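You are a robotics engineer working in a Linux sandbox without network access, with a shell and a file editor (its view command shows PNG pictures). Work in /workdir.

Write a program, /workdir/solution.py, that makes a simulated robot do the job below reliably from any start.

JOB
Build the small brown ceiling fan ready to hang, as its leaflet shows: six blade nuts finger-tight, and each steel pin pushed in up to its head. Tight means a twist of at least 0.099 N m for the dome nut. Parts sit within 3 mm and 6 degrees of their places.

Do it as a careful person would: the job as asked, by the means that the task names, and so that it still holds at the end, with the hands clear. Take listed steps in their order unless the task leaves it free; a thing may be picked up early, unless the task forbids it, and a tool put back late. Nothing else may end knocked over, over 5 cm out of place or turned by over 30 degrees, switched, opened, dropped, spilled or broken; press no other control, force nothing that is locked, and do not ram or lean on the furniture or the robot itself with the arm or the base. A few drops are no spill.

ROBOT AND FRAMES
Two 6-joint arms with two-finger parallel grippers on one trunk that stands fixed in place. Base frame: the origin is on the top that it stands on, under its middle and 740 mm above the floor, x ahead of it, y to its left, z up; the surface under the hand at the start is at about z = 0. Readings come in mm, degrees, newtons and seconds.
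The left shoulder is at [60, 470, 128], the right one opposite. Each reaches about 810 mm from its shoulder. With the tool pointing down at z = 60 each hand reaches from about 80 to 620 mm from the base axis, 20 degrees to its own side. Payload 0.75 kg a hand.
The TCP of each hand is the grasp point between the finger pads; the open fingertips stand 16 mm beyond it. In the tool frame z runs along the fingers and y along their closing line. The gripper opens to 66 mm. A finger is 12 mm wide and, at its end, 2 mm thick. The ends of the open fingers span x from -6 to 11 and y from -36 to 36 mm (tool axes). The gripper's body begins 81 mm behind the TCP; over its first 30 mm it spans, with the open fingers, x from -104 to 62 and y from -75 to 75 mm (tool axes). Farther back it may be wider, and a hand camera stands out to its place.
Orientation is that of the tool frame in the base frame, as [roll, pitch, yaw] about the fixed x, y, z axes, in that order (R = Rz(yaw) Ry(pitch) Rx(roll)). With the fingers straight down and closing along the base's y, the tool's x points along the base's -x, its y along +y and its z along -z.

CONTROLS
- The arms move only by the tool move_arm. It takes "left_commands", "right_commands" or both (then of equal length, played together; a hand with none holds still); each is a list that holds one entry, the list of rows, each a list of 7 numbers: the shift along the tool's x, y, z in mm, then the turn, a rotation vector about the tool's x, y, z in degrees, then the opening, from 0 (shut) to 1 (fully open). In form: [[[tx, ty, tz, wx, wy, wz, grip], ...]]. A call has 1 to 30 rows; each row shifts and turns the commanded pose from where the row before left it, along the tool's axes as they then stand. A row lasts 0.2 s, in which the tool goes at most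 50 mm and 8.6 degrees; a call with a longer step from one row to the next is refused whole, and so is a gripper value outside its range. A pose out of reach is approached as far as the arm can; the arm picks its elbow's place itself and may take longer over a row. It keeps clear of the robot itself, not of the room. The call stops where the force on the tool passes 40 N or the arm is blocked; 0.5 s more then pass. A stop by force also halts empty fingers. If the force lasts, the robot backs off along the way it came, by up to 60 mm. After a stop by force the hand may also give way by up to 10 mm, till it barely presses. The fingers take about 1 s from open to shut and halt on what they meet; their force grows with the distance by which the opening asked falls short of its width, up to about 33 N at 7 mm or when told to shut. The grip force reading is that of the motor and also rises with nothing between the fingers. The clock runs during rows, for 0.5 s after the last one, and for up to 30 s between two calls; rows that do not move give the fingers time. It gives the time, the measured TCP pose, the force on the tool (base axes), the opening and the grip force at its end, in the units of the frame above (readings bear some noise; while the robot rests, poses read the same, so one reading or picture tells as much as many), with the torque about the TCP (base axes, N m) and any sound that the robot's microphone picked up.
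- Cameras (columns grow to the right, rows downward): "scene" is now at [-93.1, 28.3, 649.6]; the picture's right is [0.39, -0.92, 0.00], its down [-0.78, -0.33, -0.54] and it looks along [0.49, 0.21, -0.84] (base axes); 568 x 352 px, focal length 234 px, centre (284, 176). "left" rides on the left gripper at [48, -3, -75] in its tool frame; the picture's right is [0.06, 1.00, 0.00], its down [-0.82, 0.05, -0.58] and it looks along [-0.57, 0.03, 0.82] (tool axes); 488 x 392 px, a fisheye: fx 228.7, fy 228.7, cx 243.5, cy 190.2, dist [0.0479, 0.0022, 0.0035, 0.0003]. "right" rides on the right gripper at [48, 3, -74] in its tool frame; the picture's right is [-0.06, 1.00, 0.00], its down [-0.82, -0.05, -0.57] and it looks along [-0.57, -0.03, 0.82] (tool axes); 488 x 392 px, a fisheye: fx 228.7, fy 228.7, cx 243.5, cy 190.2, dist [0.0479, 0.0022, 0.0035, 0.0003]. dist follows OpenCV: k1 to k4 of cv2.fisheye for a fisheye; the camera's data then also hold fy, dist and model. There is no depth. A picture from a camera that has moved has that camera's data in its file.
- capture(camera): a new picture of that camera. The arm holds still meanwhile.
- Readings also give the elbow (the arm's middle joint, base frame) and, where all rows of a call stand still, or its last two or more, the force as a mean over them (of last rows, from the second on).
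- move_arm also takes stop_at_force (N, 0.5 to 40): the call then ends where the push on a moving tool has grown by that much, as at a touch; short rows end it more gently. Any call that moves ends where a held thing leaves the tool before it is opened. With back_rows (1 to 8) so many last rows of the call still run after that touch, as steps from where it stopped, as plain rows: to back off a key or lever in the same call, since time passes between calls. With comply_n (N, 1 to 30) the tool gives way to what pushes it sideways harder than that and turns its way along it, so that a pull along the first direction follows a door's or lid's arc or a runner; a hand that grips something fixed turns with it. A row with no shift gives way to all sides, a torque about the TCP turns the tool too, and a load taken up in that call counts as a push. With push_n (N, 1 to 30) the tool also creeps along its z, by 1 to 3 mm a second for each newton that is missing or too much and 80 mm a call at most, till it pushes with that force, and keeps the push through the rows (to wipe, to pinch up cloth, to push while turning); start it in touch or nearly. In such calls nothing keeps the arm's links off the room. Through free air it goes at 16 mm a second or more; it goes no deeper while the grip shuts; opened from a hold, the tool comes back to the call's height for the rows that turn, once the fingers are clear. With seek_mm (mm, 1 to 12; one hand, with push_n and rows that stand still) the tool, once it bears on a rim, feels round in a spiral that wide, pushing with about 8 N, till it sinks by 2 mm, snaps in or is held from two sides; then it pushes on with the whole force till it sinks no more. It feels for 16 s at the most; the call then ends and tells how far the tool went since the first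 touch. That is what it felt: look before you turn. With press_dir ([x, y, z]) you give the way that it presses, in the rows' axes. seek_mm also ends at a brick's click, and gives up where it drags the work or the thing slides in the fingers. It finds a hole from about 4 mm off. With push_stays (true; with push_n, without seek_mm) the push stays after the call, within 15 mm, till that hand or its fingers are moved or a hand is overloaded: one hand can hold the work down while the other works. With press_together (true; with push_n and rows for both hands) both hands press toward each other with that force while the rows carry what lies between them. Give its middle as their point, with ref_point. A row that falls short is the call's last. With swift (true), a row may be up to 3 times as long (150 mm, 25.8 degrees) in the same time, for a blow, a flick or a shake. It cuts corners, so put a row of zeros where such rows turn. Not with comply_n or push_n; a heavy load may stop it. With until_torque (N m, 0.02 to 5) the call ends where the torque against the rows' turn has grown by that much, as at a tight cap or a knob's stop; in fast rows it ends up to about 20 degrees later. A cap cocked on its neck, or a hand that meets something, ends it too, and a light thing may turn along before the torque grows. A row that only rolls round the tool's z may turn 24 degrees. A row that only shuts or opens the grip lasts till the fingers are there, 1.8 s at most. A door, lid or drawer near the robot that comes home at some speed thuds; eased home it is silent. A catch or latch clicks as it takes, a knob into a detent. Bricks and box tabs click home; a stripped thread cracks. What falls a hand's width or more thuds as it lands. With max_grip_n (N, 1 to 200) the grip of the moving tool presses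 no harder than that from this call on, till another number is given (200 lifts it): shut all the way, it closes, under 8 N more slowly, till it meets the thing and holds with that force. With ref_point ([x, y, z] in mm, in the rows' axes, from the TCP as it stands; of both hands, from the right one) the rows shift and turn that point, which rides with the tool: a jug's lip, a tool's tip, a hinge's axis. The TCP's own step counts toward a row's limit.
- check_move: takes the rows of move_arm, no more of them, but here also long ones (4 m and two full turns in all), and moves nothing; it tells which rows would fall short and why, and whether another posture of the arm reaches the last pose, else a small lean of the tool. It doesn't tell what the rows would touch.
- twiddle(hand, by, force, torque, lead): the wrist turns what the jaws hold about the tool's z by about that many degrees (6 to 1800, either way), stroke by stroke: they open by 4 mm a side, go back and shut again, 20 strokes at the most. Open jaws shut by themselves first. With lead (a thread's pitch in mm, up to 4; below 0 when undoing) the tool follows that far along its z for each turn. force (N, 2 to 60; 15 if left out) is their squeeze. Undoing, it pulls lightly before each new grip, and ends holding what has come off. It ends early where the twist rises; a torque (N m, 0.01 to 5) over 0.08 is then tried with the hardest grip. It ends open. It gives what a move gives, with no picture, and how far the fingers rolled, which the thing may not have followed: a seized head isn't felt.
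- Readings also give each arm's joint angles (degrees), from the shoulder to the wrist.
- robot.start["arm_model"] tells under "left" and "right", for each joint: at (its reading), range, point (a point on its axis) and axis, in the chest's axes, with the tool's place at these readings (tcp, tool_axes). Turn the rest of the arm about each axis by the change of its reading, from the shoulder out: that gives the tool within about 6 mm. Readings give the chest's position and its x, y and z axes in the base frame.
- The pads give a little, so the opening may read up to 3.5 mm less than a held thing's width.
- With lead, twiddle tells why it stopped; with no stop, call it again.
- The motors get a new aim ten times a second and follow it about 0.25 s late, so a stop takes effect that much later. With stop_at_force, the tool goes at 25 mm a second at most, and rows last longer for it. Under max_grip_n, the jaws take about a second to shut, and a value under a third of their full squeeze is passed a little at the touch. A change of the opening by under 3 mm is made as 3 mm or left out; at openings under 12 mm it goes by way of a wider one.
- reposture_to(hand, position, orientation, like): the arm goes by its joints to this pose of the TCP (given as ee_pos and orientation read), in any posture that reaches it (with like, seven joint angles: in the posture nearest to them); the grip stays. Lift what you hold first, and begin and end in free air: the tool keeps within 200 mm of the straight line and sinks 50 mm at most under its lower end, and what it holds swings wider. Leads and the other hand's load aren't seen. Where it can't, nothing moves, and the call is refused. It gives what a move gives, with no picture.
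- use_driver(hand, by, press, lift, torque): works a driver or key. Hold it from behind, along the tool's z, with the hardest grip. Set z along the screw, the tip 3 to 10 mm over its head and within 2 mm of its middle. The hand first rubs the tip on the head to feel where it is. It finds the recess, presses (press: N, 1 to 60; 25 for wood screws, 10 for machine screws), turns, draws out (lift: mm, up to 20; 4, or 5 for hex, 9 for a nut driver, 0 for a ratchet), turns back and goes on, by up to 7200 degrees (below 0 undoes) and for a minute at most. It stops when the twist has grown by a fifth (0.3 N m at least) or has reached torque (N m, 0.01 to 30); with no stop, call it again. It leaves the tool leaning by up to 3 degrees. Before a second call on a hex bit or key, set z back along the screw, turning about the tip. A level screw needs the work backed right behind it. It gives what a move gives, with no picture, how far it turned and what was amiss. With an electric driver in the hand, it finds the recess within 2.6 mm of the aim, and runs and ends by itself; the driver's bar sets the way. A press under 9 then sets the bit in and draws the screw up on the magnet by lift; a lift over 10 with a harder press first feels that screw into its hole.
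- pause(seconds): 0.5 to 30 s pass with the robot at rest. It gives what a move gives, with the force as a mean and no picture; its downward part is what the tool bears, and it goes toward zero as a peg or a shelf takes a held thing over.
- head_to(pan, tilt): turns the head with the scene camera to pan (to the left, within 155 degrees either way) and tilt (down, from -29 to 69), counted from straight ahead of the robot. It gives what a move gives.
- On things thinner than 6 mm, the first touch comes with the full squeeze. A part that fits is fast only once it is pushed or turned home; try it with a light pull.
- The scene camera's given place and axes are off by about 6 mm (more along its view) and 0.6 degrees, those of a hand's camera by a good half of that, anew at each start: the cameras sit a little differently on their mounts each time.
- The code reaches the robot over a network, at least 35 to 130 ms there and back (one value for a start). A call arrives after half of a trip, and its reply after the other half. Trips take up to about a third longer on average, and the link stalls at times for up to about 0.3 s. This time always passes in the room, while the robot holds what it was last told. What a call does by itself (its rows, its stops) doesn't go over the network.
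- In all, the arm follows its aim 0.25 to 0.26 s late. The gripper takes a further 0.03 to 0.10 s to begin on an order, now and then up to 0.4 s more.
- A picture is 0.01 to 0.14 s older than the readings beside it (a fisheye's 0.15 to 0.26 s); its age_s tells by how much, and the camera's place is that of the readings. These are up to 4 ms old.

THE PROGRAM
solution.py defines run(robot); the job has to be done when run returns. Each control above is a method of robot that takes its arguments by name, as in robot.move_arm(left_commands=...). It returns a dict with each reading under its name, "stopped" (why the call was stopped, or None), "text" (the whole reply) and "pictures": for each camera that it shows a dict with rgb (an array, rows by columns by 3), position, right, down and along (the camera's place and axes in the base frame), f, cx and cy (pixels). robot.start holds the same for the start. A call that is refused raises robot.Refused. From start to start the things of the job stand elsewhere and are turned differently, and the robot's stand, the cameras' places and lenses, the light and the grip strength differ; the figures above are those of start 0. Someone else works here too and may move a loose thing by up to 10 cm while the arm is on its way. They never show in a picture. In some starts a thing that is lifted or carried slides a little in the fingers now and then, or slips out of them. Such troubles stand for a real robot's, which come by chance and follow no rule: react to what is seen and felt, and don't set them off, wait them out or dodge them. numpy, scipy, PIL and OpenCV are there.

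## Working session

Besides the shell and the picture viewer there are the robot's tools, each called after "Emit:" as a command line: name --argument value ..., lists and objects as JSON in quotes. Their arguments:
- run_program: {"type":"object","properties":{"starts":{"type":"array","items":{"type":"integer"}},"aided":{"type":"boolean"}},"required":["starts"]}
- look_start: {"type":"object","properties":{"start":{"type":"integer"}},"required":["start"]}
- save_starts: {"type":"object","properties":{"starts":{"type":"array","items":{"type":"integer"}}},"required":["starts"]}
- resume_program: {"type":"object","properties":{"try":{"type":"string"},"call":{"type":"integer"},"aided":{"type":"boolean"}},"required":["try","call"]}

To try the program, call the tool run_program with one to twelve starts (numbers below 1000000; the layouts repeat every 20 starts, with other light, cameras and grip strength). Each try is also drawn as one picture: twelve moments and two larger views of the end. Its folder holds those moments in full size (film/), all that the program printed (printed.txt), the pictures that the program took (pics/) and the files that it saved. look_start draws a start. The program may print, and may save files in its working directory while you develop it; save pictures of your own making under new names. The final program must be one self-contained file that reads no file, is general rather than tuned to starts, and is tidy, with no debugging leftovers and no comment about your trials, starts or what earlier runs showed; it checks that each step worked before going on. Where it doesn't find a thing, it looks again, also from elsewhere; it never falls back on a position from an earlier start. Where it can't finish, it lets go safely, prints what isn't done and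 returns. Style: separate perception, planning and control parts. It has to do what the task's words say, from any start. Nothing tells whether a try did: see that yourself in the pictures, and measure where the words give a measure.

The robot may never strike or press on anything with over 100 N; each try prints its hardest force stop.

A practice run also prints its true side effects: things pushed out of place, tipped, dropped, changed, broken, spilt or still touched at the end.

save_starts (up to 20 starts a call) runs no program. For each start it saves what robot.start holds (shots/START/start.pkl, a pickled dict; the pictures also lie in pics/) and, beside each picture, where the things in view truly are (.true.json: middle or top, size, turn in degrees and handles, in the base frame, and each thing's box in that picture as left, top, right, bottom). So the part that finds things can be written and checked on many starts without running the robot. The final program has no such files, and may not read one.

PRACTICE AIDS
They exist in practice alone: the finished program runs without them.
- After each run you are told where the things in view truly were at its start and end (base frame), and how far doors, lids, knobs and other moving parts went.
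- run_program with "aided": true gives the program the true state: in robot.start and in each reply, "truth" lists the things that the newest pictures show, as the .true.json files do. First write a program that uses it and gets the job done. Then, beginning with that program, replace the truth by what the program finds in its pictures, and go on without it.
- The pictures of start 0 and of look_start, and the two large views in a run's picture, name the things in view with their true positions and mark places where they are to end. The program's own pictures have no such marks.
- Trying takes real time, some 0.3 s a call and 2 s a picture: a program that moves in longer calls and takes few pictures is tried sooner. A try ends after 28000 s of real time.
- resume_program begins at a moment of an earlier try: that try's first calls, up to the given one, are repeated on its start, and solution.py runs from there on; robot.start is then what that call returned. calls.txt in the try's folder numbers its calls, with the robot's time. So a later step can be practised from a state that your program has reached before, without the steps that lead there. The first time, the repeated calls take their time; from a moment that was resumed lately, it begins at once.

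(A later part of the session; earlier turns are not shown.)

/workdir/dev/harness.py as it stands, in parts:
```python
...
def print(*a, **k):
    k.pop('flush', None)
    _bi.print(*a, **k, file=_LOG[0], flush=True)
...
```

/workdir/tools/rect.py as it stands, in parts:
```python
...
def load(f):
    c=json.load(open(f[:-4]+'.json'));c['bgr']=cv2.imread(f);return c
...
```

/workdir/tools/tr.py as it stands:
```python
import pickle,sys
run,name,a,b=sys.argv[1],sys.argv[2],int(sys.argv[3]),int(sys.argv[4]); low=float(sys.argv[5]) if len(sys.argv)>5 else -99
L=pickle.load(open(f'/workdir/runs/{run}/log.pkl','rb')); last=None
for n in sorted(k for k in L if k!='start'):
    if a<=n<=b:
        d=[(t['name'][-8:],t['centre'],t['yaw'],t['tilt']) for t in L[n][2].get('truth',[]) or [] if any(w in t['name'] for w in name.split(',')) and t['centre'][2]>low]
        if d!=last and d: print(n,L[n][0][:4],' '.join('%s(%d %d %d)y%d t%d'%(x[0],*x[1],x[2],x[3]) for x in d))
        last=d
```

```bash
cd /workdir; grep -v "^detect" runs/029_start28/log.txt | sed -n '/done blade#0/,/done nut#1/p' | cut -c1-175 | grep -v -E "see_fan |^> measure" | head -110; python tools/tr.py 029_start28 nut,motor 80 150 60
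```

```text
== done blade#0  call 69  t 122  cpu 19  wall {'reposture_to': 1, 'move_arm': 84, 'capture': 44}
> screw_on nut#1  @69
> start_nut nut#1  @69
> take left nut(456,260,7) lean0/h-147  @69
   #73 see_loose s0.74 n89 c0.73  moved(tool axes) [ 0.6  -0.18  0.27  0.01 -0.18 -3.27]
   settle 5 calls -> 0.83
   #84 see_held s0.86 n65 c0.72  moved(tool axes) [-0.62 -0.05 -0.35 -0.05  0.19  0.43]
   @84 held tool [457.03 261.8   61.3 ] width 12.7 gripF 8.9 F [-0.2, 0.3, -3.3] Tq [0.01, -0.13, 0.0] bias [ 0.    0.06 -0.07  0.   -0.    0.  ]
     hold [-1.82 -0.03 -1.8  -0.05 -0.12  0.43]
     truth dome nut [460.0, 261.0, 53.0] yaw -114.0 tilt 0
> align left motor(330,149,68)  [ 0.  0. 34.]  @84
   #89 see_held s0.86 n64 c0.57  moved(tool axes) [-0.05  0.04  0.28 -0.2   0.14  0.15]
> set_nut nut#1   @89
   settle 2 calls -> 0.58
> advance left  [0. 0. 1.] 5.60  @93
< advance 7.56
   @94  tool [262.39 169.5  101.97] width 12.7 gripF 9.5 F [-0.7, 0.6, 9.0] Tq [0.17, 0.09, 0.01] bias [-0.22 -0.19  0.05  0.07  0.02 -0.15]
   #96 see_held s0.72 n70 c0.45  moved(tool axes) [-1.34  0.05  0.19 -0.21  0.15 -0.57]
   #96 see_held+far s0.86 n67 c0.69  moved(tool axes) [ 1.4  -0.05 -6.04  0.13 -2.2  -1.38]
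> advance left  [0. 0. 1.] 34.00  @99
< advance 32.73
   @100  tool [261.09 171.66 121.01] width 12.4 gripF 10.6 F [0.1, -0.7, -2.7] Tq [-0.06, -0.06, -0.03] bias [-0.22 -0.19  0.05  0.07  0.02 -0.15]
> align left motor(329,146,68)  [ 0.  0. 34.]  @100
   #102 see_held s0.82 n67 c0.59  moved(tool axes) [ 0.58  0.03 -0.06 -0.46 -0.68  0.57]
> put left lean0/h75  @102
   #105 see_held s0.77 n62 c0.62  moved(tool axes) [ 0.19 -0.06 -0.53  0.14 -0.38  0.14]
   #105 see_held+far s0.79 n65 c0.61  moved(tool axes) [-0.05 -0.09 -0.89 -0.25 -2.95  0.76]
> advance left  [0. 0. 1.] -1.00  @107
   #108 move_arm: stopped in row 5 (left hand): the force on the tool passed its limit at 46 N (the readings are from after the stop); the commanded pose is now the measured o
< advance 6.61
   @108  tool [300.9  362.28  16.14] width 12.7 gripF 11.2 F [-2.0, 0.2, 7.7] Tq [0.05, -0.01, -0.04] bias [ 0.01 -0.22  0.07  0.1  -0.05 -0.22]
   #112 see_loose s0.88 n88 c0.78  moved(tool axes) [-0.1  -0.53 -0.03 -0.14 -0.06  1.69]
trouble: the nut does not take to its stud
> withdraw left  @112
> screw_on nut#1  @114
> start_nut nut#1  @114
> take left nut(462,74,7) lean0/h90  @114
   #117 see_loose s0.84 n90 c0.77  moved(tool axes) [ 0.92 -0.07  0.25 -0.03 -0.15 -1.3 ]
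   settle 5 calls -> 0.44
   #128 see_held s0.90 n61 c0.61  moved(tool axes) [-0.35 -0.02 -0.19 -0.12 -0.25  0.1 ]
   @128 held tool [461.97  73.62  60.37] width 12.7 gripF 7.9 F [1.9, -1.8, -3.5] Tq [-0.09, -0.07, -0.01] bias [ 0.   -0.01 -0.03  0.    0.04  0.  ]
     hold [-0.76 -0.03 -1.74 -0.12 -0.51  0.1 ]
> align left motor(330,149,68)  [ 0.  0. 34.]  @128
   #131 see_held s0.77 n62 c0.57  moved(tool axes) [ 0.46 -0.05 -0.66  0.55 -1.1  -0.49]
   #131 see_held+far s0.87 n63 c0.56  moved(tool axes) [ 0.35 -0.02 -1.19 -0.03 -5.71 -0.17]
   #133 see_held s0.84 n65 c0.56  moved(tool axes) [ 0.58 -0.03 -0.89  0.14  0.96 -0.3 ]
> put left lean0/h59  @133
   #135 see_held s0.87 n63 c0.71  moved(tool axes) [ 0.63 -0.08 -1.59  0.01 -0.4  -0.03]
> advance left  [0. 0. 1.] -1.00  @137
< advance 3.90
   @138  tool [151.34 -97.86  16.04] width 12.7 gripF 8.6 F [0.1, -1.9, 12.4] Tq [0.28, 0.07, -0.03] bias [ 0.07 -0.06 -0.19 -0.03  0.2   0.02]
   #142 see_loose s0.82 n89 c0.80  moved(tool axes) [-0.77 -0.31  0.12 -0.09 -0.14  0.69]
trouble: the nut does not take to its stud
> withdraw left  @142
> screw_on nut#1  @144
> start_nut nut#1  @144
> take left nut(301,361,7) lean0/h73  @144
   #148 see_loose s0.85 n89 c0.76  moved(tool axes) [-0.06 -0.36 -0.03 -0.15 -0.13  0.89]
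   settle 3 calls -> 0.18
   #157 see_held s0.91 n62 c0.60  moved(tool axes) [ 0.37 -0.19 -0.31 -1.39 -0.99  0.71]
   @157 held tool [300.05 360.29  62.28] width 12.7 gripF 8.8 F [0.6, -0.5, -3.3] Tq [-0.09, -0.07, -0.01] bias [ 0.   -0.09  0.14  0.   -0.14  0.  ]
     hold [-0.37 -0.35 -1.32 -1.39 -1.07  0.71]
     truth dome nut [304.0, 361.0, 53.0] yaw 103.0 tilt 0
> align left motor(330,149,68)  [ 0.  0. 34.]  @157
   #160 see_held s0.77 n66 c0.56  moved(tool axes) [ 0.14  0.18 -0.29 -0.25 -0.48  0.38]
   #160 see_held+far s0.86 n65 c0.54  moved(tool axes) [ 0.48  0.35 -1.3  -0.16 -3.97  0.28]
> set_nut nut#1   @160
   settle 3 calls -> 0.72
> advance left  [0. 0. 1.] 5.60  @165
< advance 8.40
   @166  tool [261.8  171.28 102.26] width 12.7 gripF 8.7 F [-0.7, 2.6, 8.2] Tq [0.05, 0.11, -0.02] bias [ 0.05 -0.18  0.11 -0.12 -0.1   0.  ]
   #168 see_held s0.54 n67 c0.45  moved(tool axes) [-1.57  0.01 -0.56 -0.31 -0.29 -0.22]
   #168 see_held+far s0.81 n65 c0.71  moved(tool axes) [-0.93  0.25 -2.71  0.59 -1.16 -0.53]
> sight_nut nut#1  @169
   #171 sight_nut s0.78 n121 c0.76  moved(tool axes) [ -1.35  -0.49   0.27   1.05  -1.55 -36.44]
< sight_nut  6.81
> run_down nut#1  6.81  @171
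   settle 1 calls -> 0.65
< run_down False
> sight_nut nut#1  @178
   #180 sight_nut s0.83 n115 c0.76  moved(tool axes) [  0.    -0.26  -0.73  -0.25  -0.94 -35.19]
< sight_nut  4.43
> run_down nut#1  4.43  @180
   settle 2 calls -> 0.84
< run_down False
> sight_nut nut#1  @188
   #190 sight_nut s0.82 n93 c0.68  moved(tool axes) [  0.03  -0.99  -0.16   0.04  -0.79 -34.04]
< sight_nut  1.49
> run_down nut#1  1.49  @190
   settle 2 calls -> 0.85
   #194 move_arm: stopped in row 11 (left hand): the torque grew by the amount asked; the commanded pose is now the measured one
< run_down True
> sight_nut nut#1  @194
   #196 sight_nut s0.77 n83 c0.65  moved(tool axes) [  2.5   -0.94   0.22  -0.6   -0.18 -34.53]
< sight_nut  0.89
> tighten nut#1   @196
   settle 4 calls -> 0.99
< tighten True
< screw_on False
     truth dome nut [266.0, 172.0, 86.0] yaw 110.0 tilt 0
== done nut#1  call 214  t 366  cpu 23  wall {'reposture_to': 2, 'move_arm': 325, 'capture': 75}
85 move dome nut(459 262 122)y-114 t0
86 move dome nut(287 174 185)y101 t0
87 move dome nut(268 172 191)y124 t1
88 move dome nut(268 172 117)y124 t0
89 capt dome nut(268 172 117)y124 t0 an motor(335 150 84)y-90 t0
90 move dome nut(267 172 105)y124 t0 an motor(335 150 84)y-90 t0
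91 move dome nut(267 171 99)y124 t0 an motor(335 150 84)y-90 t0
92 move dome nut(267 171 98)y124 t0 an motor(335 150 84)y-90 t0
94 move dome nut(266 172 94)y125 t0 an motor(335 150 84)y-90 t0
95 move dome nut(266 172 93)y-173 t0 an motor(335 150 84)y-90 t0
97 move dome nut(266 172 94)y138 t0 an motor(335 150 84)y-90 t0
98 move dome nut(266 172 94)y139 t0 an motor(335 150 84)y-90 t0
100 move dome nut(265 172 117)y139 t0 an motor(335 150 84)y-90 t0
101 move dome nut(266 171 118)y120 t2 an motor(335 150 84)y-90 t0
103 move dome nut(305 363 120)y104 t3 an motor(335 150 84)y-90 t0
104 move an motor(335 150 84)y-90 t0
131 capt dome nut(266 172 120)y-55 t0 an motor(335 150 84)y-90 t0
132 move dome nut(267 173 117)y-55 t6 an motor(335 150 84)y-90 t0
134 move an motor(335 150 84)y-90 t0
```

View /workdir/runs/029_start21/dbg_692.jpg

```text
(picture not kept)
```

```bash
cd /workdir; cat src/c_vision.py
```

```text
# ======================================================================================
# Perception: pictures, and the fitting of shapes to their edges
# ======================================================================================

def given_pose(picture):
    axes = np.array([picture["right"], picture["down"], picture["along"]], float).T
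    return pose(picture["position"], Rotation.from_matrix(axes).as_matrix())


def blurred(image, sigma):
    return cv2.GaussianBlur(image, (0, 0), sigma)


def lookup(image, uv):
    """An image's values at places between its pixels; uv has the shape rows x columns x 2."""
    uv = uv.astype(np.float32)
    return cv2.remap(image, uv[..., 0], uv[..., 1], cv2.INTER_LINEAR, borderMode=cv2.BORDER_REPLICATE)


def blank(mask, uv, border):
    """Clear the convex hull of some pixels, and a border round it."""
    outline = cv2.convexHull(np.rint(np.clip(uv, -2000, 2000)).astype(np.int32))
    cv2.fillConvexPoly(mask, outline, 0)
    cv2.polylines(mask, [outline], True, 0, border)


class View:
    """A picture with its lens, the camera's pose T, and the mask of pixels that show the room."""

    def __init__(self, picture, T, tint=None):
        self.rgb, self.T = np.asarray(picture["rgb"]), T
        self.focal = np.array([picture["f"], picture.get("fy", picture["f"])])
        self.centre = np.array([picture["cx"], picture["cy"]])
        self.dist = picture.get("dist")
        self.size = np.array(self.rgb.shape[1::-1])
        self.free = np.zeros(self.rgb.shape[:2], np.uint8)
        self.free[3:-3, 3:-3] = 1
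        if self.dist is not None:
            corners = cv2.connectedComponents((blurred(self.rgb.max(2), 2) < 12).astype(np.uint8))[1]
            rim = np.isin(corners, [k for k in corners[[0, 0, -1, -1], [0, -1, 0, -1]] if k])
            rows, columns = np.indices(rim.shape)
            rim &= np.hypot(columns - self.centre[0], rows - self.centre[1]) > 0.5 * self.size[0]
            self.free[cv2.dilate(rim.astype(np.uint8), np.ones((13, 13))) > 0] = 0
        self.tint, self.table = tint, None

    @property
    def eye(self):
        return self.T[:3, 3]

    def bend(self, angle):
        k, s = self.dist, angle * angle
        return 1 + s * (k[0] + s * (k[1] + s * (k[2] + s * k[3])))

    def project(self, points):
        q = (points - self.eye) @ self.T[:3, :3]
        if self.dist is None:
            return self.centre + self.focal * q[..., :2] / np.maximum(q[..., 2:], 1e-3)
        r = np.maximum(np.hypot(q[..., :1], q[..., 1:2]), 1e-9)
        angle = np.arctan2(r, q[..., 2:])
        return self.centre + self.focal * q[..., :2] * angle * self.bend(np.minimum(angle, 1.5)) / r

    def rays(self, uv):
        q = (np.asarray(uv, float) - self.centre) / self.focal
        if self.dist is None:
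            return unit(np.concatenate([q, 1 + 0 * q[..., :1]], -1)) @ self.T[:3, :3].T
        r = angle = np.linalg.norm(q, axis=-1, keepdims=True)
        for _ in range(8):
            angle = r / self.bend(angle)
        return np.concatenate([unit(q) * np.sin(angle), np.cos(angle)], -1) @ self.T[:3, :3].T

    def on_level(self, uv, z=0.0):
        d = self.rays(uv)
        return self.eye + d * (z - self.eye[2]) / np.minimum(d[..., 2:], -1e-3)

    def pixels(self, uv):
        """Flat indices of the nearest pixels; those outside go to the masked border."""
        u = np.clip(np.rint(uv), 0, self.size - 1).astype(np.int32)
        return u[..., 1] * self.size[0] + u[..., 0]

    def shows(self, points):
        return self.free.ravel()[self.pixels(self.project(points))] > 0

    def mask_fingers(self, tool, width):
        s = np.linspace(0, 1, 5)[:, None, None, None]
        for side in (-1, 1):
            corners = apply(tool, finger_corners(width, side))
            for a, b in zip(corners, corners[1:]):
                rings = np.stack([a, b])
                uv = self.project(rings + s * (np.roll(rings, 1, 1) - rings)).reshape(-1, 2)
                blank(self.free, uv, 5)

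    @lru_cache(6)
    def smooth(self):
        return blurred(self.rgb.astype(np.float32), 0.6)

    @lru_cache(6)
    def colour(self):
        """Redness, yellowness and brightness, as logarithms."""
        r, g, b = np.moveaxis(np.log(blurred(self.rgb.astype(np.float32), 0.8) + 4), 2, 0)
        return np.dstack([r - g, g - b, g])

    def table_colour(self):
        """The median colour of the table top in front of the robot."""
        grid = brick(np.arange(130, 530, 8), np.arange(-500, 500, 8), [0])
        seen = self.colour().reshape(-1, 3)[self.pixels(self.project(grid[self.shows(grid)]))]
        if self.tint is not None:
            seen = seen[np.abs(seen[:, :2] - self.tint[:2]).max(1) < 0.05]
        return np.median(seen, axis=0) if len(seen) > 40 else self.tint

    @lru_cache(40)
    def paint(self, paint):
        """For each pixel, from 0 to 1, how much it looks like that paint."""
        if self.table is None:
            self.table = self.table_colour()
        tint = self.table if self.tint is None else self.tint
        red, yellow, light = np.moveaxis(self.colour() - np.float32([*tint[:2], self.table[2]]), 2, 0)
        return {BROWN: lambda: ramp(red - 0.2 * yellow, 0.04, 0.12) * ramp(yellow, 0.4, 0.28),
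                BRASS: lambda: ramp(yellow - 0.5 * np.maximum(red, 0), 0.15, 0.35),
                STEEL: lambda: ramp(-red - yellow, 0.08, 0.22) * ramp(light, -1.1, -0.7),
                BLACK: lambda: ramp(-red - yellow, 0.02, 0.15) * ramp(light, -0.35, -0.7),
                CREAM: lambda: ramp(light, 0.15, 0.4) * ramp(red, -0.02, -0.08),
                SHADE: lambda: ramp(light, -0.5, -1.3)}[paint]().astype(np.float32)

    @lru_cache(20)
    def edges(self):
        """Strength of the edges at each pixel, up to 127, for eight directions of their normals."""
        image = self.colour() * np.float32([3, 1.5, 1])
        gx, gy = (cv2.Sobel(image, cv2.CV_32F, *order, scale=0.125) for order in ((1, 0), (0, 1)))
        xx, xy, yy = (np.einsum("ijk,ijk->ij", a, b) for a, b in ((gx, gx), (gx, gy), (gy, gy)))
        slopes = [np.sqrt(np.abs(xx * c * c + 2 * xy * c * s + yy * s * s))
                  for c, s in drum((1, 0), sides=16)[:8, :2].astype(np.float32)]
        excess = [np.maximum(slopes[k] - 1.3 * slopes[k - 4] - 0.008, 0) for k in range(8)]
        return [np.uint8(127.4 * e / (e + 0.04)) for e in excess]

    @lru_cache(16)
    def edges_within(self, reach):
        """The same for edges within reach of each pixel, less what is usual round it."""
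        kernel = cv2.getStructuringElement(cv2.MORPH_ELLIPSE, (2 * reach - 1,) * 2)
        wide = [cv2.dilate(e, kernel) for e in self.edges()]
        return np.stack([np.int8((e - np.float32(0.6) * cv2.blur(e, (10 * reach + 5,) * 2)) * self.free).ravel()
                         for e in wide])


def hidden(eye, points, triangles):
    """Which of the points lie behind one of the triangles."""
    t, d = (triangles - eye).astype(np.float32), (points - eye).astype(np.float32)
    if not len(t) or not len(d):
        return np.zeros(len(d), bool)
    axis = unit(unit(d).mean(0))
    cone = np.arccos(np.clip(unit(d) @ axis, -1, 1).min())
    centres, sizes = t.mean(1), np.linalg.norm(t - t.mean(1, keepdims=True), axis=2).max(1)
    ranges = np.linalg.norm(centres, axis=1)
    off = np.arccos(np.clip(centres @ axis / ranges, -1, 1)) - np.arcsin(np.minimum(sizes / ranges, 1))
    normals = np.cross(t[:, 1] - t[:, 0], t[:, 2] - t[:, 0])
    depths = (normals * t[:, 0]).sum(1)
    keep = (depths < 0) & ((off < cone) | (sizes > ranges))
    t, behind = t[keep], d @ normals[keep].T < depths[keep]
    for i in range(3):
        behind &= d @ np.cross(t[:, i - 1], t[:, i]).T <= 0
    return behind.any(1)


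class Outline:
    """Points along those edges of a mesh that a view shows, with outward normals in the picture."""

    def __init__(self, view, mesh, T, blockers, most=400):
        self.view = view
        eye = apply(inv(T), view.eye)
        e = mesh.edges
        sight = unit(eye - (e[:, :3] + e[:, 3:6]) / 2)
        f1, f2 = (e[:, 6:9] * sight).sum(1), (e[:, 9:12] * sight).sum(1)
        marks = e[:, 12] == Mesh.MARK
        rims = ((f1 > 0) != (f2 > 0)) & ~marks
        keep = np.where(marks, f1 > 0.25, rims | (e[:, 12] == Mesh.CREASE) & (f1 > 0))
        e, sight, marks, rims = e[keep], sight[keep], marks[keep], rims[keep]
        a, b = apply(T, e[:, :3]), apply(T, e[:, 3:6])
        ends = np.r_[0, np.cumsum(np.minimum(np.linalg.norm(view.project(a) - view.project(b), axis=1), 600))]
        self.spacing = max(2.0, ends[-1] / most / 2)
        s = np.arange(self.spacing / 2, ends[-1], self.spacing)
        i = np.searchsorted(ends, s) - 1
        points = a[i] + ((s - ends[i]) / (ends[i + 1] - ends[i]))[:, None] * (b[i] - a[i])
        inside = view.shows(points)
        i, points = i[inside], points[inside]
        R = T[:3, :3]
        lift = np.where(marks[:, None], e[:, 6:9], unit(e[:, 6:9] + e[:, 9:12]))
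        lifted = points + (0.25 * lift + 0.4 * sight)[i] @ R.T
        seen = ~hidden(view.eye, lifted, np.vstack([apply(T, mesh.triangles), blockers]))
        i, points = i[seen], points[seen]
        uv = view.project(points)
        along = unit(view.project(points + 0.05 * unit(b - a)[i]) - uv)
        outward = view.project(points + 0.05 * np.where(marks[:, None], e[:, 9:12], lift)[i] @ R.T) - uv
        normals = along[:, ::-1] * (-1, 1)
        self.normals = normals * np.where((normals * outward).sum(1) < 0, -1, 1)[:, None]
        self.local, self.paints = apply(inv(T), points), e[i, 13].astype(int)
        self.rims, self.borders = rims[i], (rims | marks)[i]

    def __len__(self):
        return len(self.local)

    def slopes(self, T):
        """The points' pixels, and how these move as the pose is nudged."""
        uv = self.view.project(apply(T, self.local))
        moves = [self.view.project(apply(nudged(T, step), self.local)) - uv for step in 0.01 * np.eye(6)]
        return uv, np.stack(moves, -1) / 0.01

    def contrast(self, uv, gap):
        """How much more of its paint lies inside than outside each border point."""
        result = np.zeros(uv.shape[:-1], np.float32)
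        for paint in np.unique(self.paints[self.borders]):
            k = self.borders & (self.paints == paint)
            image, step = self.view.paint(paint).ravel(), gap * self.normals[k]
            result[..., k] = (image[self.view.pixels(uv[..., k, :] - step)]
                              - image[self.view.pixels(uv[..., k, :] + step)])
        return result

    def crossings(self, uv, reach):
        """Offsets along the normals at which the picture has edges, and the strengths of these."""
        s = np.arange(-reach - 1, reach + 1.01, 0.5)
        line = uv[:, None] + s[:, None] * self.normals[:, None]
        along = self.normals[:, None, ::-1] * (-1, 1)
        profile = sum(lookup(self.view.smooth(), line + k * along) for k in (-1, 0, 1)) / 3
        slope = np.linalg.norm(profile[:, 2:] - profile[:, :-2], axis=2)
        left, mid, right = slope[:, :-2], slope[:, 1:-1], slope[:, 2:]
        offsets = s[2:-2] + 0.25 * np.clip((left - right) / np.minimum(left - 2 * mid + right, -1e-6), -1, 1)
        relative = np.maximum(mid - 1.5, 0) / (profile[:, 2:-2].mean(2) + 25)
        strengths = ((mid > left) & (mid >= right)) * relative ** 2 / (relative ** 2 + 0.07 ** 2)
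        gain = self.contrast(np.moveaxis(line[:, 2:-2], 1, 0), 2.0).T
        return offsets, strengths * np.where(self.borders[:, None], 0.75 + 0.35 * gain, 0.6)


class Fit:
    """A fitted pose with its covariance, and how well the pictures bear it out."""

    def __init__(self, T, C, information=None, support=0.0, count=0, score=0.0, contrast=0.0):
        self.T, self.C, self.information = T, C, information
        self.support, self.count, self.score, self.contrast = support, count, score, contrast


def outlines(views, mesh, T, blockers, most=400):
    found = [Outline(view, mesh, T, blockers, most) for view in views]
    return [o for o in found if len(o) >= 6]


def search(mesh, T, C, views, blockers, keep):
    """The best few poses on a grid over all that the covariance C allows, with the grid's step in pixels."""
    found = outlines(views, mesh, T, blockers, 160)
    if not found:
        return [], 0
    slopes = [o.slopes(T) for o in found]
    values, vectors = np.linalg.eigh(C)
    root = vectors * np.sqrt(np.maximum(values, 0))
    across = np.vstack([np.einsum("ni,nij->nj", o.normals, J) for o, (_, J) in zip(found, slopes)]) @ root
    powers, axes = np.linalg.eigh(2 * across.T @ across / len(across))
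    pixels = np.sqrt(np.maximum(powers, 1e-9))
    if pixels.max() < 1.2:
        return [(0.0, T)], 1
    for reach in (1, 2, 3, 4, 6, 8, 12):
        counts = np.rint(2.4 * pixels / (reach + 1.2) - 0.2)
        if np.prod(2 * counts + 1) * len(across) < 2.5e6:
            break
    ranges = [np.arange(-n, n + 1) * (reach + 1.2) / p for n, p in zip(counts, pixels)]
    grid = np.stack(np.meshgrid(*ranges), -1).reshape(-1, 6)
    grid = grid[(grid ** 2).sum(1) < 8]
    steps = grid @ (root @ axes).T
    scores = -0.01 * (grid ** 2).sum(1)
    for o, (uv, J) in zip(found, slopes):
        places = np.float32(uv) + (np.float32(steps) @ np.float32(J.reshape(-1, 6).T)).reshape(len(steps), -1, 2)
        bins = np.rint(np.arctan2(o.normals[:, 1], o.normals[:, 0]) * 8 / np.pi).astype(int) % 8
        edges = o.view.edges_within(reach)[bins, o.view.pixels(places)] / np.float32(127)
        scores += (edges + 0.4 * o.contrast(places, reach + 1.5)).sum(1) / len(across)
    best = []
    while len(best) < keep and scores.max() > (0.7 * best[0][0] if best else -9):
        k = scores.argmax()
        best.append((scores[k], nudged(T, steps[k])))
        scores[np.linalg.norm((grid - grid[k]) * pixels, axis=1) < 1.9 * (reach + 1.2)] = -9
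    return best, reach


def refine(mesh, T, guess, C, views, blockers, widths):
    """Draw the pose T to the nearest edges, within ever fewer pixels. The last unknown is the edges' swell."""
    prior = np.diag(np.full(7, 1 / 0.25 ** 2))
    prior[:6, :6] = np.linalg.inv(C + 1e-6 * np.eye(6))
    for width in widths:
        found = outlines(views, mesh, T, blockers)
        if not found:
            return Fit(guess, C)
        rows, offsets, strengths, contrasts = [], [], [], []
        for o in found:
            uv, J = o.slopes(T)
            rows.append(np.c_[np.einsum("ni,nij->nj", o.normals, J), o.borders])
            crossing, strength = o.crossings(uv, np.ceil(2.5 * width))
            offsets.append(crossing), strengths.append(strength), contrasts.append(o.contrast(uv, 2.0)[o.rims])
        A, offsets, strengths = np.vstack(rows), np.vstack(offsets), np.vstack(strengths)
        trust = min(1.0, 150 / len(A)) / 0.5 ** 2
        away, step = np.r_[difference(guess, T), 0], np.zeros(7)
        for sigma in width * np.array([1, 1, 0.85, 0.7, 0.7, 0.7]):
            weights = strengths * np.exp(-0.5 * ((offsets - (A @ step)[:, None]) / sigma) ** 2)
            total = weights.sum(1)
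            aims = (weights * offsets).sum(1) / (total + 1e-9)
            w = trust * total / (total + 0.25) / max(1.0, sigma)
            H = A.T @ (w[:, None] * A)
            step = np.linalg.solve(H + prior, A.T @ (w * aims) - prior @ away)
        T = nudged(T, step[:6])
    near = (strengths * np.exp(-0.5 * ((offsets - (A @ step)[:, None]) / 0.8) ** 2)).max(1)
    borders = A[:, 6] > 0
    support = float(np.minimum(near[borders] / 0.5, 1).mean()) if borders.any() else 0.0
    contrasts = np.concatenate(contrasts)
    contrast = float(contrasts.mean()) if len(contrasts) else 0.0
    surprise = (away + step) @ prior @ (away + step)
    information = H[:6, :6] - np.outer(H[:6, 6], H[:6, 6]) / (H[6, 6] + prior[6, 6])
    return Fit(T, np.linalg.inv(information + prior[:6, :6]), information, support, len(A),
               near.mean() + 0.2 * contrast - 0.003 * surprise, contrast)


def fit(mesh, guesses, views, blockers=None, keep=2):
    """The pose of a mesh that best suits the views, near one of the guesses: pairs of pose and covariance."""
    blockers = np.zeros((0, 3, 3)) if blockers is None else blockers
    starts = []
    for guess, C in guesses:
        best, reach = search(mesh, guess, C, views, blockers, keep)
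        starts += [(score, T, guess, C, reach) for score, T in best]
    results = [Fit(*guesses[0])]
    for _, T, guess, C, reach in sorted(starts, key=lambda s: -s[0])[:keep + (len(guesses) > 1)]:
        widths = [reach + 1.0] * (1 + (reach > 2)) + [2.0] * (reach > 1) + [1.3, 0.9]
        results.append(refine(mesh, T, guess, C, views, blockers, widths))
    return max(results, key=lambda r: r.score if r.count else -9.0)
```

```bash
cd /workdir; cat runs/029_start26/log.txt | cut -c1-175 | head -62; python tools/tr.py 029_start26 nut 0 82 | cut -c1-260 | tail -12
```

```text
detect motor (334,151)m1.54
detect rod (382,489)m1.86
detect blade (381,-112)m1.72 (396,-8)m1.65 (441,-257)m1.57
detect rod (399,488)m1.74
detect bell canopy (178,215)m1.40
detect cup canopy (266,350)m1.40
detect trim ring (323,244)m1.33
detect reel (443,333)m1.64
detect pin (494,408)m1.72 (534,407)m1.66 (454,408)m1.58
detect nut (443,91)m1.72 (408,89)m1.67 (511,182)m1.62 (454,266)m1.60 (457,224)m1.58 (492,248)m1.51
detect shackle (469,-385)m0.87
== surveyed  call 45  t 72  cpu 18  wall {'reposture_to': 1, 'move_arm': 50, 'capture': 35}
> park bell canopy(178,215,33)  @45
> take left bell canopy(178,215,33) lean59/h30  @45
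   #48 see_loose s0.84 n359 c0.53  moved(tool axes) [ 0.73  1.1  -1.36 -0.19  0.22  0.32]
   settle 0 calls -> 0.52
   #54 see_held s0.88 n277 c0.52  moved(tool axes) [-0.25  0.1   0.52 -0.05  0.09 -0.22]
   @54 held tool [171.33 213.78 111.47] width 32.8 gripF 33.0 F [0.5, 0.1, -3.3] Tq [-0.11, 0.08, -0.06] bias [ 0.   -0.08 -0.03  0.    0.04  0.07]
     hold [-0.7   0.08  0.11 -0.05  0.27 -0.22]
     truth bell canopy [164.0, 217.0, 77.0] yaw -61.0 tilt 0
> put left lean59/h-45  @54
   #57 see_held s0.87 n278 c0.51  moved(tool axes) [-0.1  -0.01 -0.    0.13 -0.14  0.11]
> advance left  [0. 0. 1.] -1.00  @59
< advance 0.16
   @60  tool [176.3   34.28  67.98] width 32.8 gripF 32.8 F [0.7, 0.2, 4.6] Tq [0.1, 0.25, -0.05] bias [-0.04 -0.14 -0.1   0.07 -0.07 -0.06]
   #64 see_loose s0.83 n358 c0.50  moved(tool axes) [-0.32 -0.18  0.33 -0.06  0.31  0.11]
> park nut(408,89,7)  @64
> call_right_arm   @64
> take right nut(408,89,7) lean49/h113  @77
   #79 see_loose s0.81 n81 c0.50  moved(tool axes) [-4.32 -1.79  4.39 -9.21  1.05 -7.97]
trouble: the nut has moved
> withdraw right  @79
> park nut(401,92,7)  @82
trouble: no way to move the nut aside
> park nut(401,92,7)  @82
trouble: no way to move the nut aside
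> park nut(401,92,7)  @82
trouble: no way to move the nut aside
> park nut(401,92,7)  @82
trouble: no way to move the nut aside
> park nut(401,92,7)  @82
trouble: no way to move the nut aside
Traceback (most recent call last):
  File "solution.py", line 2174, in persist
    return step(*arguments)
  File "solution.py", line 2283, in clear_for
    self.park(thing)
    ~~~~~~~~~^^^^^^^
  File "solution.py", line 2778, in f
    r = f0(self, *a, **k)
  File "solution.py", line 2235, in park
    raise Trouble(f"no way to move the {thing.kind.name} aside")
<run_path>.Trouble: no way to move the nut aside

During handling of the above exception, another exception occurred:

Traceback (most recent call last):
  File "solution.py", line 2753, in run
    experiment(R, job)
    ~~~~~~~~~~^^^^^^^^
  File "solution.py", line 2800, in experiment
    job.fix_blade(*BLADE_JOINTS[0])
1 repo dome nut(444 227 8)y-58 t0 dome nut(480 250 8)y-107 t0 dome nut(430 94 8)y-110 t0 dome nut(441 269 8)y-96 t0
7 capt dome nut(444 227 8)y-58 t0 dome nut(480 250 8)y-107 t0 dome nut(430 94 8)y-110 t0 dome nut(396 92 8)y-66 t0
11 capt dome nut(444 227 8)y-58 t0 dome nut(480 250 8)y-107 t0 dome nut(430 94 8)y-110 t0 dome nut(441 269 8)y-96 t0
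22 capt dome nut(444 227 8)y-58 t0 dome nut(480 250 8)y-107 t0 dome nut(430 94 8)y-110 t0 dome nut(396 92 8)y-66 t0
28 capt dome nut(444 227 8)y-58 t0 dome nut(480 250 8)y-107 t0 dome nut(430 94 8)y-110 t0 dome nut(441 269 8)y-96 t0
54 capt dome nut(444 227 8)y-58 t0 dome nut(480 250 8)y-107 t0 dome nut(430 94 8)y-110 t0 dome nut(396 92 8)y-66 t0
69 capt dome nut(444 227 8)y-58 t0 dome nut(396 92 8)y-66 t0
77 capt dome nut(444 227 8)y-58 t0 dome nut(480 250 8)y-107 t0 dome nut(441 269 8)y-96 t0 dome nut(498 185 8)y-64 t0
79 capt dome nut(480 250 8)y-107 t0 dome nut(430 94 8)y-110 t0 dome nut(396 92 8)y-66 t0 dome nut(498 185 8)y-64 t0
```

```bash
cd /workdir; grep -v "^detect" runs/029_start28/log.txt | grep -B7 "held back" | cut -c1-175; grep -v "^detect" runs/029_start20/log.txt | grep -B5 -A3 "held back" | cut -c1-175; cat dev/t_dry.py; cat dev/why.py
```

```text
   #266 move_arm: stopped in row 9 (left hand): the torque grew by the amount asked; the commanded pose is now the measured one
< run_down True
> sight_nut nut#2  @266
   #268 see_fan s0.83 n352 c0.70  moved(tool axes) [ 0.62 -0.24 -0.15 -0.05 -0.2   0.26]
   #268 sight_nut s0.85 n115 c0.74  moved(tool axes) [  1.24  -0.58  -0.34   0.17  -0.87 -26.24]
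< sight_nut  1.59
> tighten nut#2   @268
trouble: the left hand is held back
--
> advance right  [0. 0. 1.] -1.00  @327
< advance -1.25
   @328  tool [466.59  90.09  16.96] width 12.7 gripF 8.8 F [-0.1, -0.3, 2.9] Tq [-0.12, 0.03, 0.11] bias [ 0.03 -0.3   0.51 -0.07 -0.14 -0.07]
   #332 see_loose s0.95 n79 c0.80  moved(tool axes) [ 2.21  0.1  -0.16  0.76 -0.2   0.85]
> mount blade#3  @333
> take left blade(361,-109,8) lean29/h0  @333
   #335 see_loose s0.79 n682 c0.72  moved(tool axes) [ 0.47 -0.59  0.25  0.12 -0.2   0.19]
trouble: the left hand is held back
> withdraw left  @339
> mount blade#3  @341
> take left blade(361,-110,8) lean30/h-1  @341
   #343 see_loose s0.77 n651 c0.67  moved(tool axes) [-0.34  0.04 -0.2   0.02 -0.14 -0.03]
trouble: the left hand is held back
== surveyed  call 46  t 75  cpu 19  wall {'reposture_to': 1, 'move_arm': 52, 'capture': 34}
> park nut(414,91,7)  @46
> call_right_arm   @46
> take right nut(414,91,7) lean49/h102  @60
   #62 see_loose s0.84 n80 c0.66  moved(tool axes) [-2.41  0.76  1.48  0.57 -0.17  0.68]
trouble: the right hand is held back
> withdraw right  @67
> park nut(414,94,8)  @70
> call_right_arm   @70
exec(open('/workdir/dev/dbg.py').read())
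exec(open('/workdir/dev/why.py').read())
import builtins; print=builtins.print
def lean(T): return angle_between(T[:3,2],-EZ)
class Dry(Assembly):
    def move(s,arm,q,extra=()):
        obstacles = s.room.obstacles([arm.hold and arm.hold.thing], extra)
        arm.width=arm.hold.width if arm.hold else arm.grip*66
        r=arm.planner.route(arm.q,q,obstacles,arm.width,arm.hold and arm.hold.skin); arm.q=q
    def take(s,arm,thing,stance):
        g=stance.grasp; arm.grip=g.opening/66; s.go_to(arm,moved(stance.tool,stance.back)); thing.T=stance.T
        arm.hold=Hold(thing,g,inv(g.T),g.width); arm.q=arm.planner.posture(moved(stance.tool,stance.way))
        s.out.append('%s:%s(%d,%d)l%d/h%d c%.1f'%(arm.side[0],thing.kind.name[:4],*thing.middle[:2],lean(stance.tool),heading(-stance.tool[:3,0]),stance.cost+g.cost))
    def put(s,arm,stance):
        s.go_to(arm,moved(stance.tool,stance.way)); arm.hold.thing.T=stance.T; s.out.append('->put(%d,%d)'%tuple(arm.hold.thing.middle[:2])); arm.hold=None
        arm.q=arm.planner.posture(moved(stance.tool,stance.back))
    def call_right_arm(s): s.go_home(s.left)
    def find_holes(s,rod): rod.T=shift(*rod.T[:3,3])
    def mount(s,joint):
        arm,host=s.left,s.host_of(joint); seat=s.fetch(joint,host); thing=arm.hold.thing
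        s.go_to(arm,host.T@pose(joint.peek)@seat@inv(arm.hold.T)); tool=host.T@seat@inv(arm.hold.T)
        s.out.append('->l%d/h%d q%s\n   '%(lean(tool),heading(-tool[:3,0]),arm.planner.posture(tool).round().astype(int)) if joint.kind is not NUT else ';')
        arm.hold=None; s.seat(joint,thing); arm.q=arm.planner.posture(tool@shift(z=-APPROACH))
        if joint.kind is PIN: s.out.append('pinch %s'%(pinch_attitude(arm.planner,host.T@shift(z=joint.seat[2,3]),s.room.obstacles([thing])),))
        elif joint.side:
            arm.look=lambda:1; arm.width=arm.grip*66; tg=apply(host.T @ joint.seat, (0, 0, 12)); ok=s.look_at(arm,tg,130,ranked(*joint.side)); s.out.append('see %s l%d/h%d d%d\n   '%(ok,lean(arm.tool),heading(-arm.tool[:3,0]),np.linalg.norm((arm.tool@arm.calibration.mount())[:3,3]-tg)))
    screw_on=mount
    def survey(s): pass
    def check_blade(s,j): pass
    def persist(s,step,*a,**k): return step(*a)
def dry(run,verbose=True):
    job=ck(run); job.__class__=Dry; job.out=[]; job.open_joints=[j for j,_ in BLADE_JOINTS]; t0=time.process_time()
    try: job.build(); res='OK'
    except Trouble as e: res='FAIL '+str(e)
    print(run,res,'berth',job.berth[0][1][:2,3],round(heading(job.berth[0][1][:3,0])),'cpu %.0f'%(time.process_time()-t0),'parks',[job.out[i-1].split('l')[0] if 0 else job.out[i-1][:6] for i,o in enumerate(job.out) if 'put' in o])
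    if verbose: print('   ',' '.join(job.out))
    return job
if __name__=='__main__':
    for s in sys.argv[2:]: dry(s if '_' in s else ('025' if int(s)>9 or s=='4' else '024')+'_start'+s,sys.argv[1]=='v')
def culprit(planner,room,tool,width,without,load=None):
    q=planner.posture(tool)
    if q is None: return 'unreach'
    out=[]
    items=[('fix',[p]) for p in room.fixtures]+[('board',[p]) for p in room.boards]+[('holder',[p]) for p in room.holders]+[(t.kind.name,lumps_of([t])) for t in room.others(*without)]
    for n,l in items:
        g=planner.gap(q,Obstacles(l),width,load,table=False)
        if g<0: out.append('%s %.1f'%(n,g))
    return ','.join(out) or 'ok'
def why(planner,room,t,place,grasps=None):
    for g in grasps or GRASPS[t.kind]:
        pts,m=hand_skin(g.opening); load=apply(inv(g.T),t.kind.skin); res=[]
        for a in np.arange(0,360,place.period or 45):
            T=place.T@turn(z=a); tool=T@g.T
            if tool[2,2]>0 or place.way is None and abs(angle_between(tool[:3,1],EZ)-90)>8: continue
            way=APPROACH*EZ if place.way is None else place.way
            low=(apply(tool,pts)[:,2]-m).min()
            res.append('h%.0f: '%heading(tool[:3,2])+('table %.1f'%low if low<-1.5 else '|'.join([culprit(planner,room,tool,g.opening,[t]),culprit(planner,room,tool@shift(z=-APPROACH),g.opening,[t]),culprit(planner,room,moved(tool,0.1*way),g.width,[t],load if place.way is None else None),culprit(planner,room,moved(tool,way),g.width,[t],load)])))
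        print(t.kind.name,g.point,'lean %.0f'%angle_between(g.T[:3,2],-EZ),res)
def topview(room,extra=(),pts=(),out='/workdir/view/a.png',s=1.2):
    im=np.full((int(640*s),int(1000*s),3),255,np.uint8)
    def px(p): p=np.array(p,float); return np.rint(np.stack([(560-p[...,1])*s,(620-p[...,0])*s],-1)).astype(np.int32)
    for L,col in ((room.fixtures+room.boards+room.holders,(150,150,150)),(extra,(255,180,180)),(lumps_of(room.things),(30,60,150))):
        for l,T in L: cv2.polylines(im,[cv2.convexHull(px(apply(T,l.corners)))],True,col,1)
    for p,col in pts: cv2.circle(im,tuple(map(int,px(p))),4,col,-1)
    cv2.imwrite(out,im)
```

```bash
cd /workdir; cat src/f_planning.py; sed -n 1,234p src/a_geometry.py | grep -E "^def |^class |^    def |^[A-Z_]+ ?="
```

```text
# ======================================================================================
# Planning: free space and ways through it
# ======================================================================================

class Trouble(Exception):
    """A step cannot go on as it was planned."""


class Obstacles:
    """Convex lumps at their places, over the table."""

    def __init__(self, placed):
        self.planes = [lump.planes @ inv(T) for lump, T in placed]
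        self.middles = np.array([apply(T, lump.middle) for lump, T in placed])
        self.radii = np.array([lump.radius for lump, _ in placed])

    def gap(self, points, margins, limit=30.0, table=True):
        """The least distance of the points, less their margins, to anything; at most limit."""
        least = min(limit, (points[:, 2] - margins).min()) if table else limit
        near = cdist(points, self.middles) - self.radii - margins[:, None] < least
        for k in np.nonzero(near.any(0))[0]:
            planes, chosen = self.planes[k], near[:, k]
            least = min(least, ((points[chosen] @ planes[:, :3].T + planes[:, 3]).max(1) - margins[chosen]).min())
        return least

    def gap_to(self, thing):
        points = apply(thing.T, thing.kind.skin)
        return self.gap(points, np.zeros(len(points)), 500.0, table=False)


class Room:
    """All that is known to stand on the table."""

    def __init__(self, shoulders):
        self.things, self.holders, self.boards = [], [], []
        self.fixtures = [(Lump(drum((55, 0), (55, 110)), 100), np.eye(4)),
                         (Lump(drum((40, 110), (40, 700)), 100), np.eye(4))]
        for x, y, _ in shoulders:
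            self.fixtures += [(Lump(drum((108, 0), (108, 25), (70, 60)), 100), shift(x, y)),
                              (Lump(drum((75, 0), (75, 170)), 100), shift(x, y))]

    def loose(self, kind=None):
        return [t for t in self.things if not t.fitted and kind in (None, t.kind)]

    def others(self, *things):
        return [t for t in self.things if t not in things]

    def obstacles(self, without=(), extra=()):
        return Obstacles(self.fixtures + self.boards + self.holders + lumps_of(self.others(*without)) + list(extra))


def finger_skin():
    corners = finger_corners(0, 1)
    return np.vstack([Lump(np.vstack([a, b]), spacing).skin
                      for a, b, spacing in zip(corners, corners[1:], (3.5, 6, 8, 10, 10))])


FINGER_SKIN = finger_skin()
BODY_SKIN = np.vstack([Lump(points, 14).skin for points in HAND_BODY])


def hand_skin(width):
    """Points on the hand, and margins for them that grow with their distance from the fingertips."""
    finger = FINGER_SKIN + (0, width / 2, 0)
    points = np.vstack([finger, finger * (1, -1, 1), BODY_SKIN])
    return points, 0.6 + 0.045 * (FINGERTIP - points[:, 2])


class Planner:
    """Postures and routes of one arm."""

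    REACH = np.array([7.5, 7.5, 6.0, 3.5, 3.5, 3.0])

    def __init__(self, calibration):
        self.calibration, self.chain = calibration, calibration.chain
        self.limits = self.chain.limits + (6, -6)
        self.limits[2], self.limits[4, 0] = (24, 150), 14
        self.random = np.random.default_rng(0)

    def posture(self, T):
        q = self.calibration.solve(T)
        if q is None or (q < self.limits[:, 0]).any() or (q > self.limits[:, 1]).any():
            return None
        return q if np.hypot(*(T[:2, 3] - self.chain.shoulder[:2])) > 160 else None

    def strain(self, q):
        """A cost for postures near the joints' limits."""
        room = np.minimum(q - self.limits[:, 0], self.limits[:, 1] - q)
        return float((ramp(room, 25, 0) ** 2).sum())

    def gap(self, q, obstacles, width, load=None, table=True):
        """Free distance round the arm; load holds the points of what it carries, in the tool's axes."""
        frames = self.calibration.frames(q)
        shoulder, elbow, wrist = (frames[k][:3, 3] for k in (1, 2, 4))
        links = np.vstack([np.linspace(shoulder, elbow, 7)[4:], np.linspace(elbow, wrist, 9)])
        points, margins = hand_skin(width)
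        if load is not None:
            points, margins = np.vstack([points, load]), np.r_[margins, np.zeros(len(load))]
        points, margins = np.vstack([apply(frames[-1], points), links]), np.r_[margins, np.full(len(links), 52)]
        return obstacles.gap(points, margins, table=table)

    def least_gap(self, poses, obstacles, width, load=None):
        """The least distance to things along straight lines through the poses; below zero if there is no way."""
        least, last = 30.0, None
        for A, B in zip(poses, poses[1:] or poses):
            for s in np.linspace(0, 1, int(distance(A, B) / 12) + 2):
                q = self.posture(blend(A, B, s))
                if q is None or last is not None and np.abs(q - last).max() > 25:
                    return -99.0
                least, last = min(least, self.gap(q, obstacles, width, load, table=False)), q
                if least < 0:
                    return least
        return least

    def length(self, a, b):
        return np.linalg.norm((a - b) * self.REACH, axis=-1)

    def route(self, start, goal, obstacles, width, load=None, margin=16.0, widening=0.12):
        """Postures between which the arm can go straight in its joints."""
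        ends = [(q, self.gap(q, obstacles, width, load) - 1) for q in (start, goal)]

        def free(a, b):
            n = int(self.length(a, b) / 12) + 2
            for k in self.random.permutation(n):
                q = a + (b - a) * k / (n - 1)
                needed = min([margin] + [gap + widening * self.length(q, end) for end, gap in ends])
                if self.gap(q, obstacles, width, load) < needed:
                    return False
            return True

        if free(start, goal):
            return [start, goal]
        trees = [[[start]], [[goal]]]
        for tree in trees:
            tool = self.calibration.tool(tree[0][0])
            for way in (EZ, -tool[:3, 2], unit(EZ - tool[:3, 2])):
                q = self.posture(moved(tool, 70 * way))
                if q is not None and free(tree[0][0], q):
                    tree.append(tree[0] + [q])
        for first, last in itertools.product(*trees):
            if free(first[-1], last[-1]):
                return shortened(first + last[::-1], free)
        for k in range(400):
            tree, other = trees[k % 2], trees[1 - k % 2]
            scatter = min(0.4 + k / 60, 2.5) * np.array([14, 12, 14, 14, 16, 25])
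            q = start + (goal - start) * self.random.random() + scatter * (self.random.normal(size=6) - np.eye(6)[1])
            q = np.clip(q, self.limits[:, 0], self.limits[:, 1])
            branch = min(tree, key=lambda path: self.length(path[-1], q))
            q = branch[-1] + (q - branch[-1]) * min(1.0, 300 / (self.length(branch[-1], q) + 1e-9))
            if self.posture(self.calibration.tool(q)) is None or not free(branch[-1], q):
                continue
            tree.append(branch + [q])
            meet = min(other, key=lambda path: self.length(path[-1], q))
            if free(q, meet[-1]):
                return shortened((tree[-1] + meet[::-1])[::-1 if k % 2 else 1], free)
        if margin > 5:
            return self.route(start, goal, obstacles, width, load, margin / 2, widening / 2)
        raise Trouble("no free way for the arm")

    def vantages(self, target, reach, attitudes, obstacles, width=FULL_OPENING, load=None):
        """Those postures with the given yaws and leans from which the camera sees a target beyond the fingers."""
        for yaw, lean in attitudes:
            tool = pose(target, pointing(yaw, lean))
            q = self.posture(tool @ pose(-self.calibration.mount()[:3, 3] - reach * (rot(-15 * EY) @ EZ)))
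            if q is not None and self.gap(q, obstacles, width, load) > 15:
                yield q


def shortened(path, free):
    result, i = [path[0]], 0
    while i < len(path) - 1:
        i = next(j for j in range(len(path) - 1, i, -1) if j == i + 1 or free(path[i], path[j]))
        result.append(path[i])
    return result
def unit(v):
def rot(vector):
def rotvec(R):
def pose(p=(0, 0, 0), R=None):
def shift(x=0.0, y=0.0, z=0.0):
def turn(x=0.0, y=0.0, z=0.0):
def inv(T):
def apply(T, points):
def moved(T, vector):
def nudged(T, step):
def difference(A, B):
def distance(A, B):
def angle_between(a, b):
def heading(v):
def wrap(angle, period=360.0):
def swing(a, b):
def blend(A, B, s):
def carried(T):
def spread(sigmas, frame=None, thing=None):
def tilt_of(T):
def ramp(x, low, high):
def pointing(yaw=0.0, lean=0.0):
class Mesh:
    def __init__(self, triangles=None, edges=None):
    def __add__(self, other):
    def at(self, T):
    def plain(self):
    def keep(self, test):
    def solid(points, faces, paint):
def lathe(profile, paint, sides=32):
def hull(points, paint):
def box(xs, ys, zs, paint):
def mark(points, normals, paint):
def hole(radius, paint, barrel=None):
def thinned(points, spacing):
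class Lump:
    def __init__(self, points, spacing=7.0):
```

```bash
cd /workdir; export OPENBLAS_NUM_THREADS=1; for s in 20 21 23 25 26 27 28 29; do echo "-- $s"; sed -n '1,/surveyed/p' runs/029_start$s/log.txt | grep -E "shackle|pin|search|ring|reel" | cut -c1-110; python - $s <<'E'
import pickle,sys
L=pickle.load(open(f'/workdir/runs/029_start{sys.argv[1]}/log.pkl','rb'))
print('   true', {(t['name'],*t['centre'],t['yaw']) for n in L if n=='start' or n<40 for t in (L[n] if n=='start' else L[n][2]).get('truth') or [] if 'shackle' in t['name']})
E
done; ls dev
```

```text
-- 20
detect trim ring (361,343)m1.34
detect reel (437,337)m1.55
detect pin (526,412)m1.67 (486,412)m1.63 (447,412)m1.61
detect shackle (387,403)m1.08
   true {('shackle', 380.0, 401.0, 31.0, -59.0)}
-- 21
detect trim ring (336,302)m1.39
detect reel (433,327)m1.64
detect pin (525,400)m1.59 (444,402)m1.56 (483,402)m1.53
detect shackle (399,425)m0.93
   true {('shackle', 395.0, 433.0, 31.0, -86.0)}
-- 23
detect trim ring (380,254)m1.31
detect reel (432,333)m1.49
detect pin (523,407)m1.55 (443,408)m1.55 (482,407)m1.53
detect shackle (387,416)m0.84
   true {('shackle', 384.0, 418.0, 31.0, -75.0)}
-- 25
detect trim ring (376,347)m1.30
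detect reel (429,342)m1.65
detect pin (517,418)m1.69 (478,417)m1.66 (438,416)m1.61
detect shackle (373,404)m1.13
   true {('shackle', 375.0, 399.0, 31.0, -109.0)}
-- 26
detect trim ring (323,244)m1.33
detect reel (443,333)m1.64
detect pin (494,408)m1.72 (534,407)m1.66 (454,408)m1.58
detect shackle (469,-385)m0.87
   true {('shackle', 396.0, 430.0, 31.0, -97.0)}
-- 27
detect trim ring (417,236)m1.40
detect reel (427,319)m1.60
detect pin (519,392)m1.57 (440,394)m1.55
detect shackle (371,395)m1.01
> search pin  @45
detect pin 
detect pin 
detect pin 
detect pin 
detect pin 
detect pin (479,393)m1.52
   true {('shackle', 372.0, 410.0, 31.0, -94.0)}
-- 28
detect trim ring (316,277)m1.39
detect reel (426,335)m1.71
detect pin (515,409)m1.67 (436,409)m1.67 (476,410)m1.64
detect shackle (365,404)m1.07
   true {('shackle', 370.0, 405.0, 31.0, -110.0)}
-- 29
detect trim ring (385,237)m1.33
detect reel (429,331)m1.52
detect pin (440,406)m1.63 (519,405)m1.62 (480,406)m1.58
detect shackle (453,287)m1.15
   true {('shackle', 455.0, 292.0, 31.0, -85.0)}
V0.pkl
V2.pkl
V3.pkl
V8.pkl
W0.pkl
W3.pkl
W8.pkl
ba.py
ba1.py
ba1b.py
ba2.py
colors.py
d2.py
dbg.py
dims.py
fing.py
harness.py
kfit.py
kin.py
lib0.py
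plot.py
sol.py
sub.py
t_aim.py
t_cal.py
t_dry.py
t_fing.py
t_found.py
t_lag.py
t_lag2.py
t_lag3.py
t_lag4.py
t_lag5.py
t_pin.py
t_plan.py
t_plan2.py
t_rep.py
t_scene.py
t_survey.py
tracks0.pkl
tracks2.pkl
tracks3.pkl
tracks8.pkl
why.py
x1.py
x2.py
x3.py
x_lag.py
x_nut.py
x_split.py
x_survey.py
```

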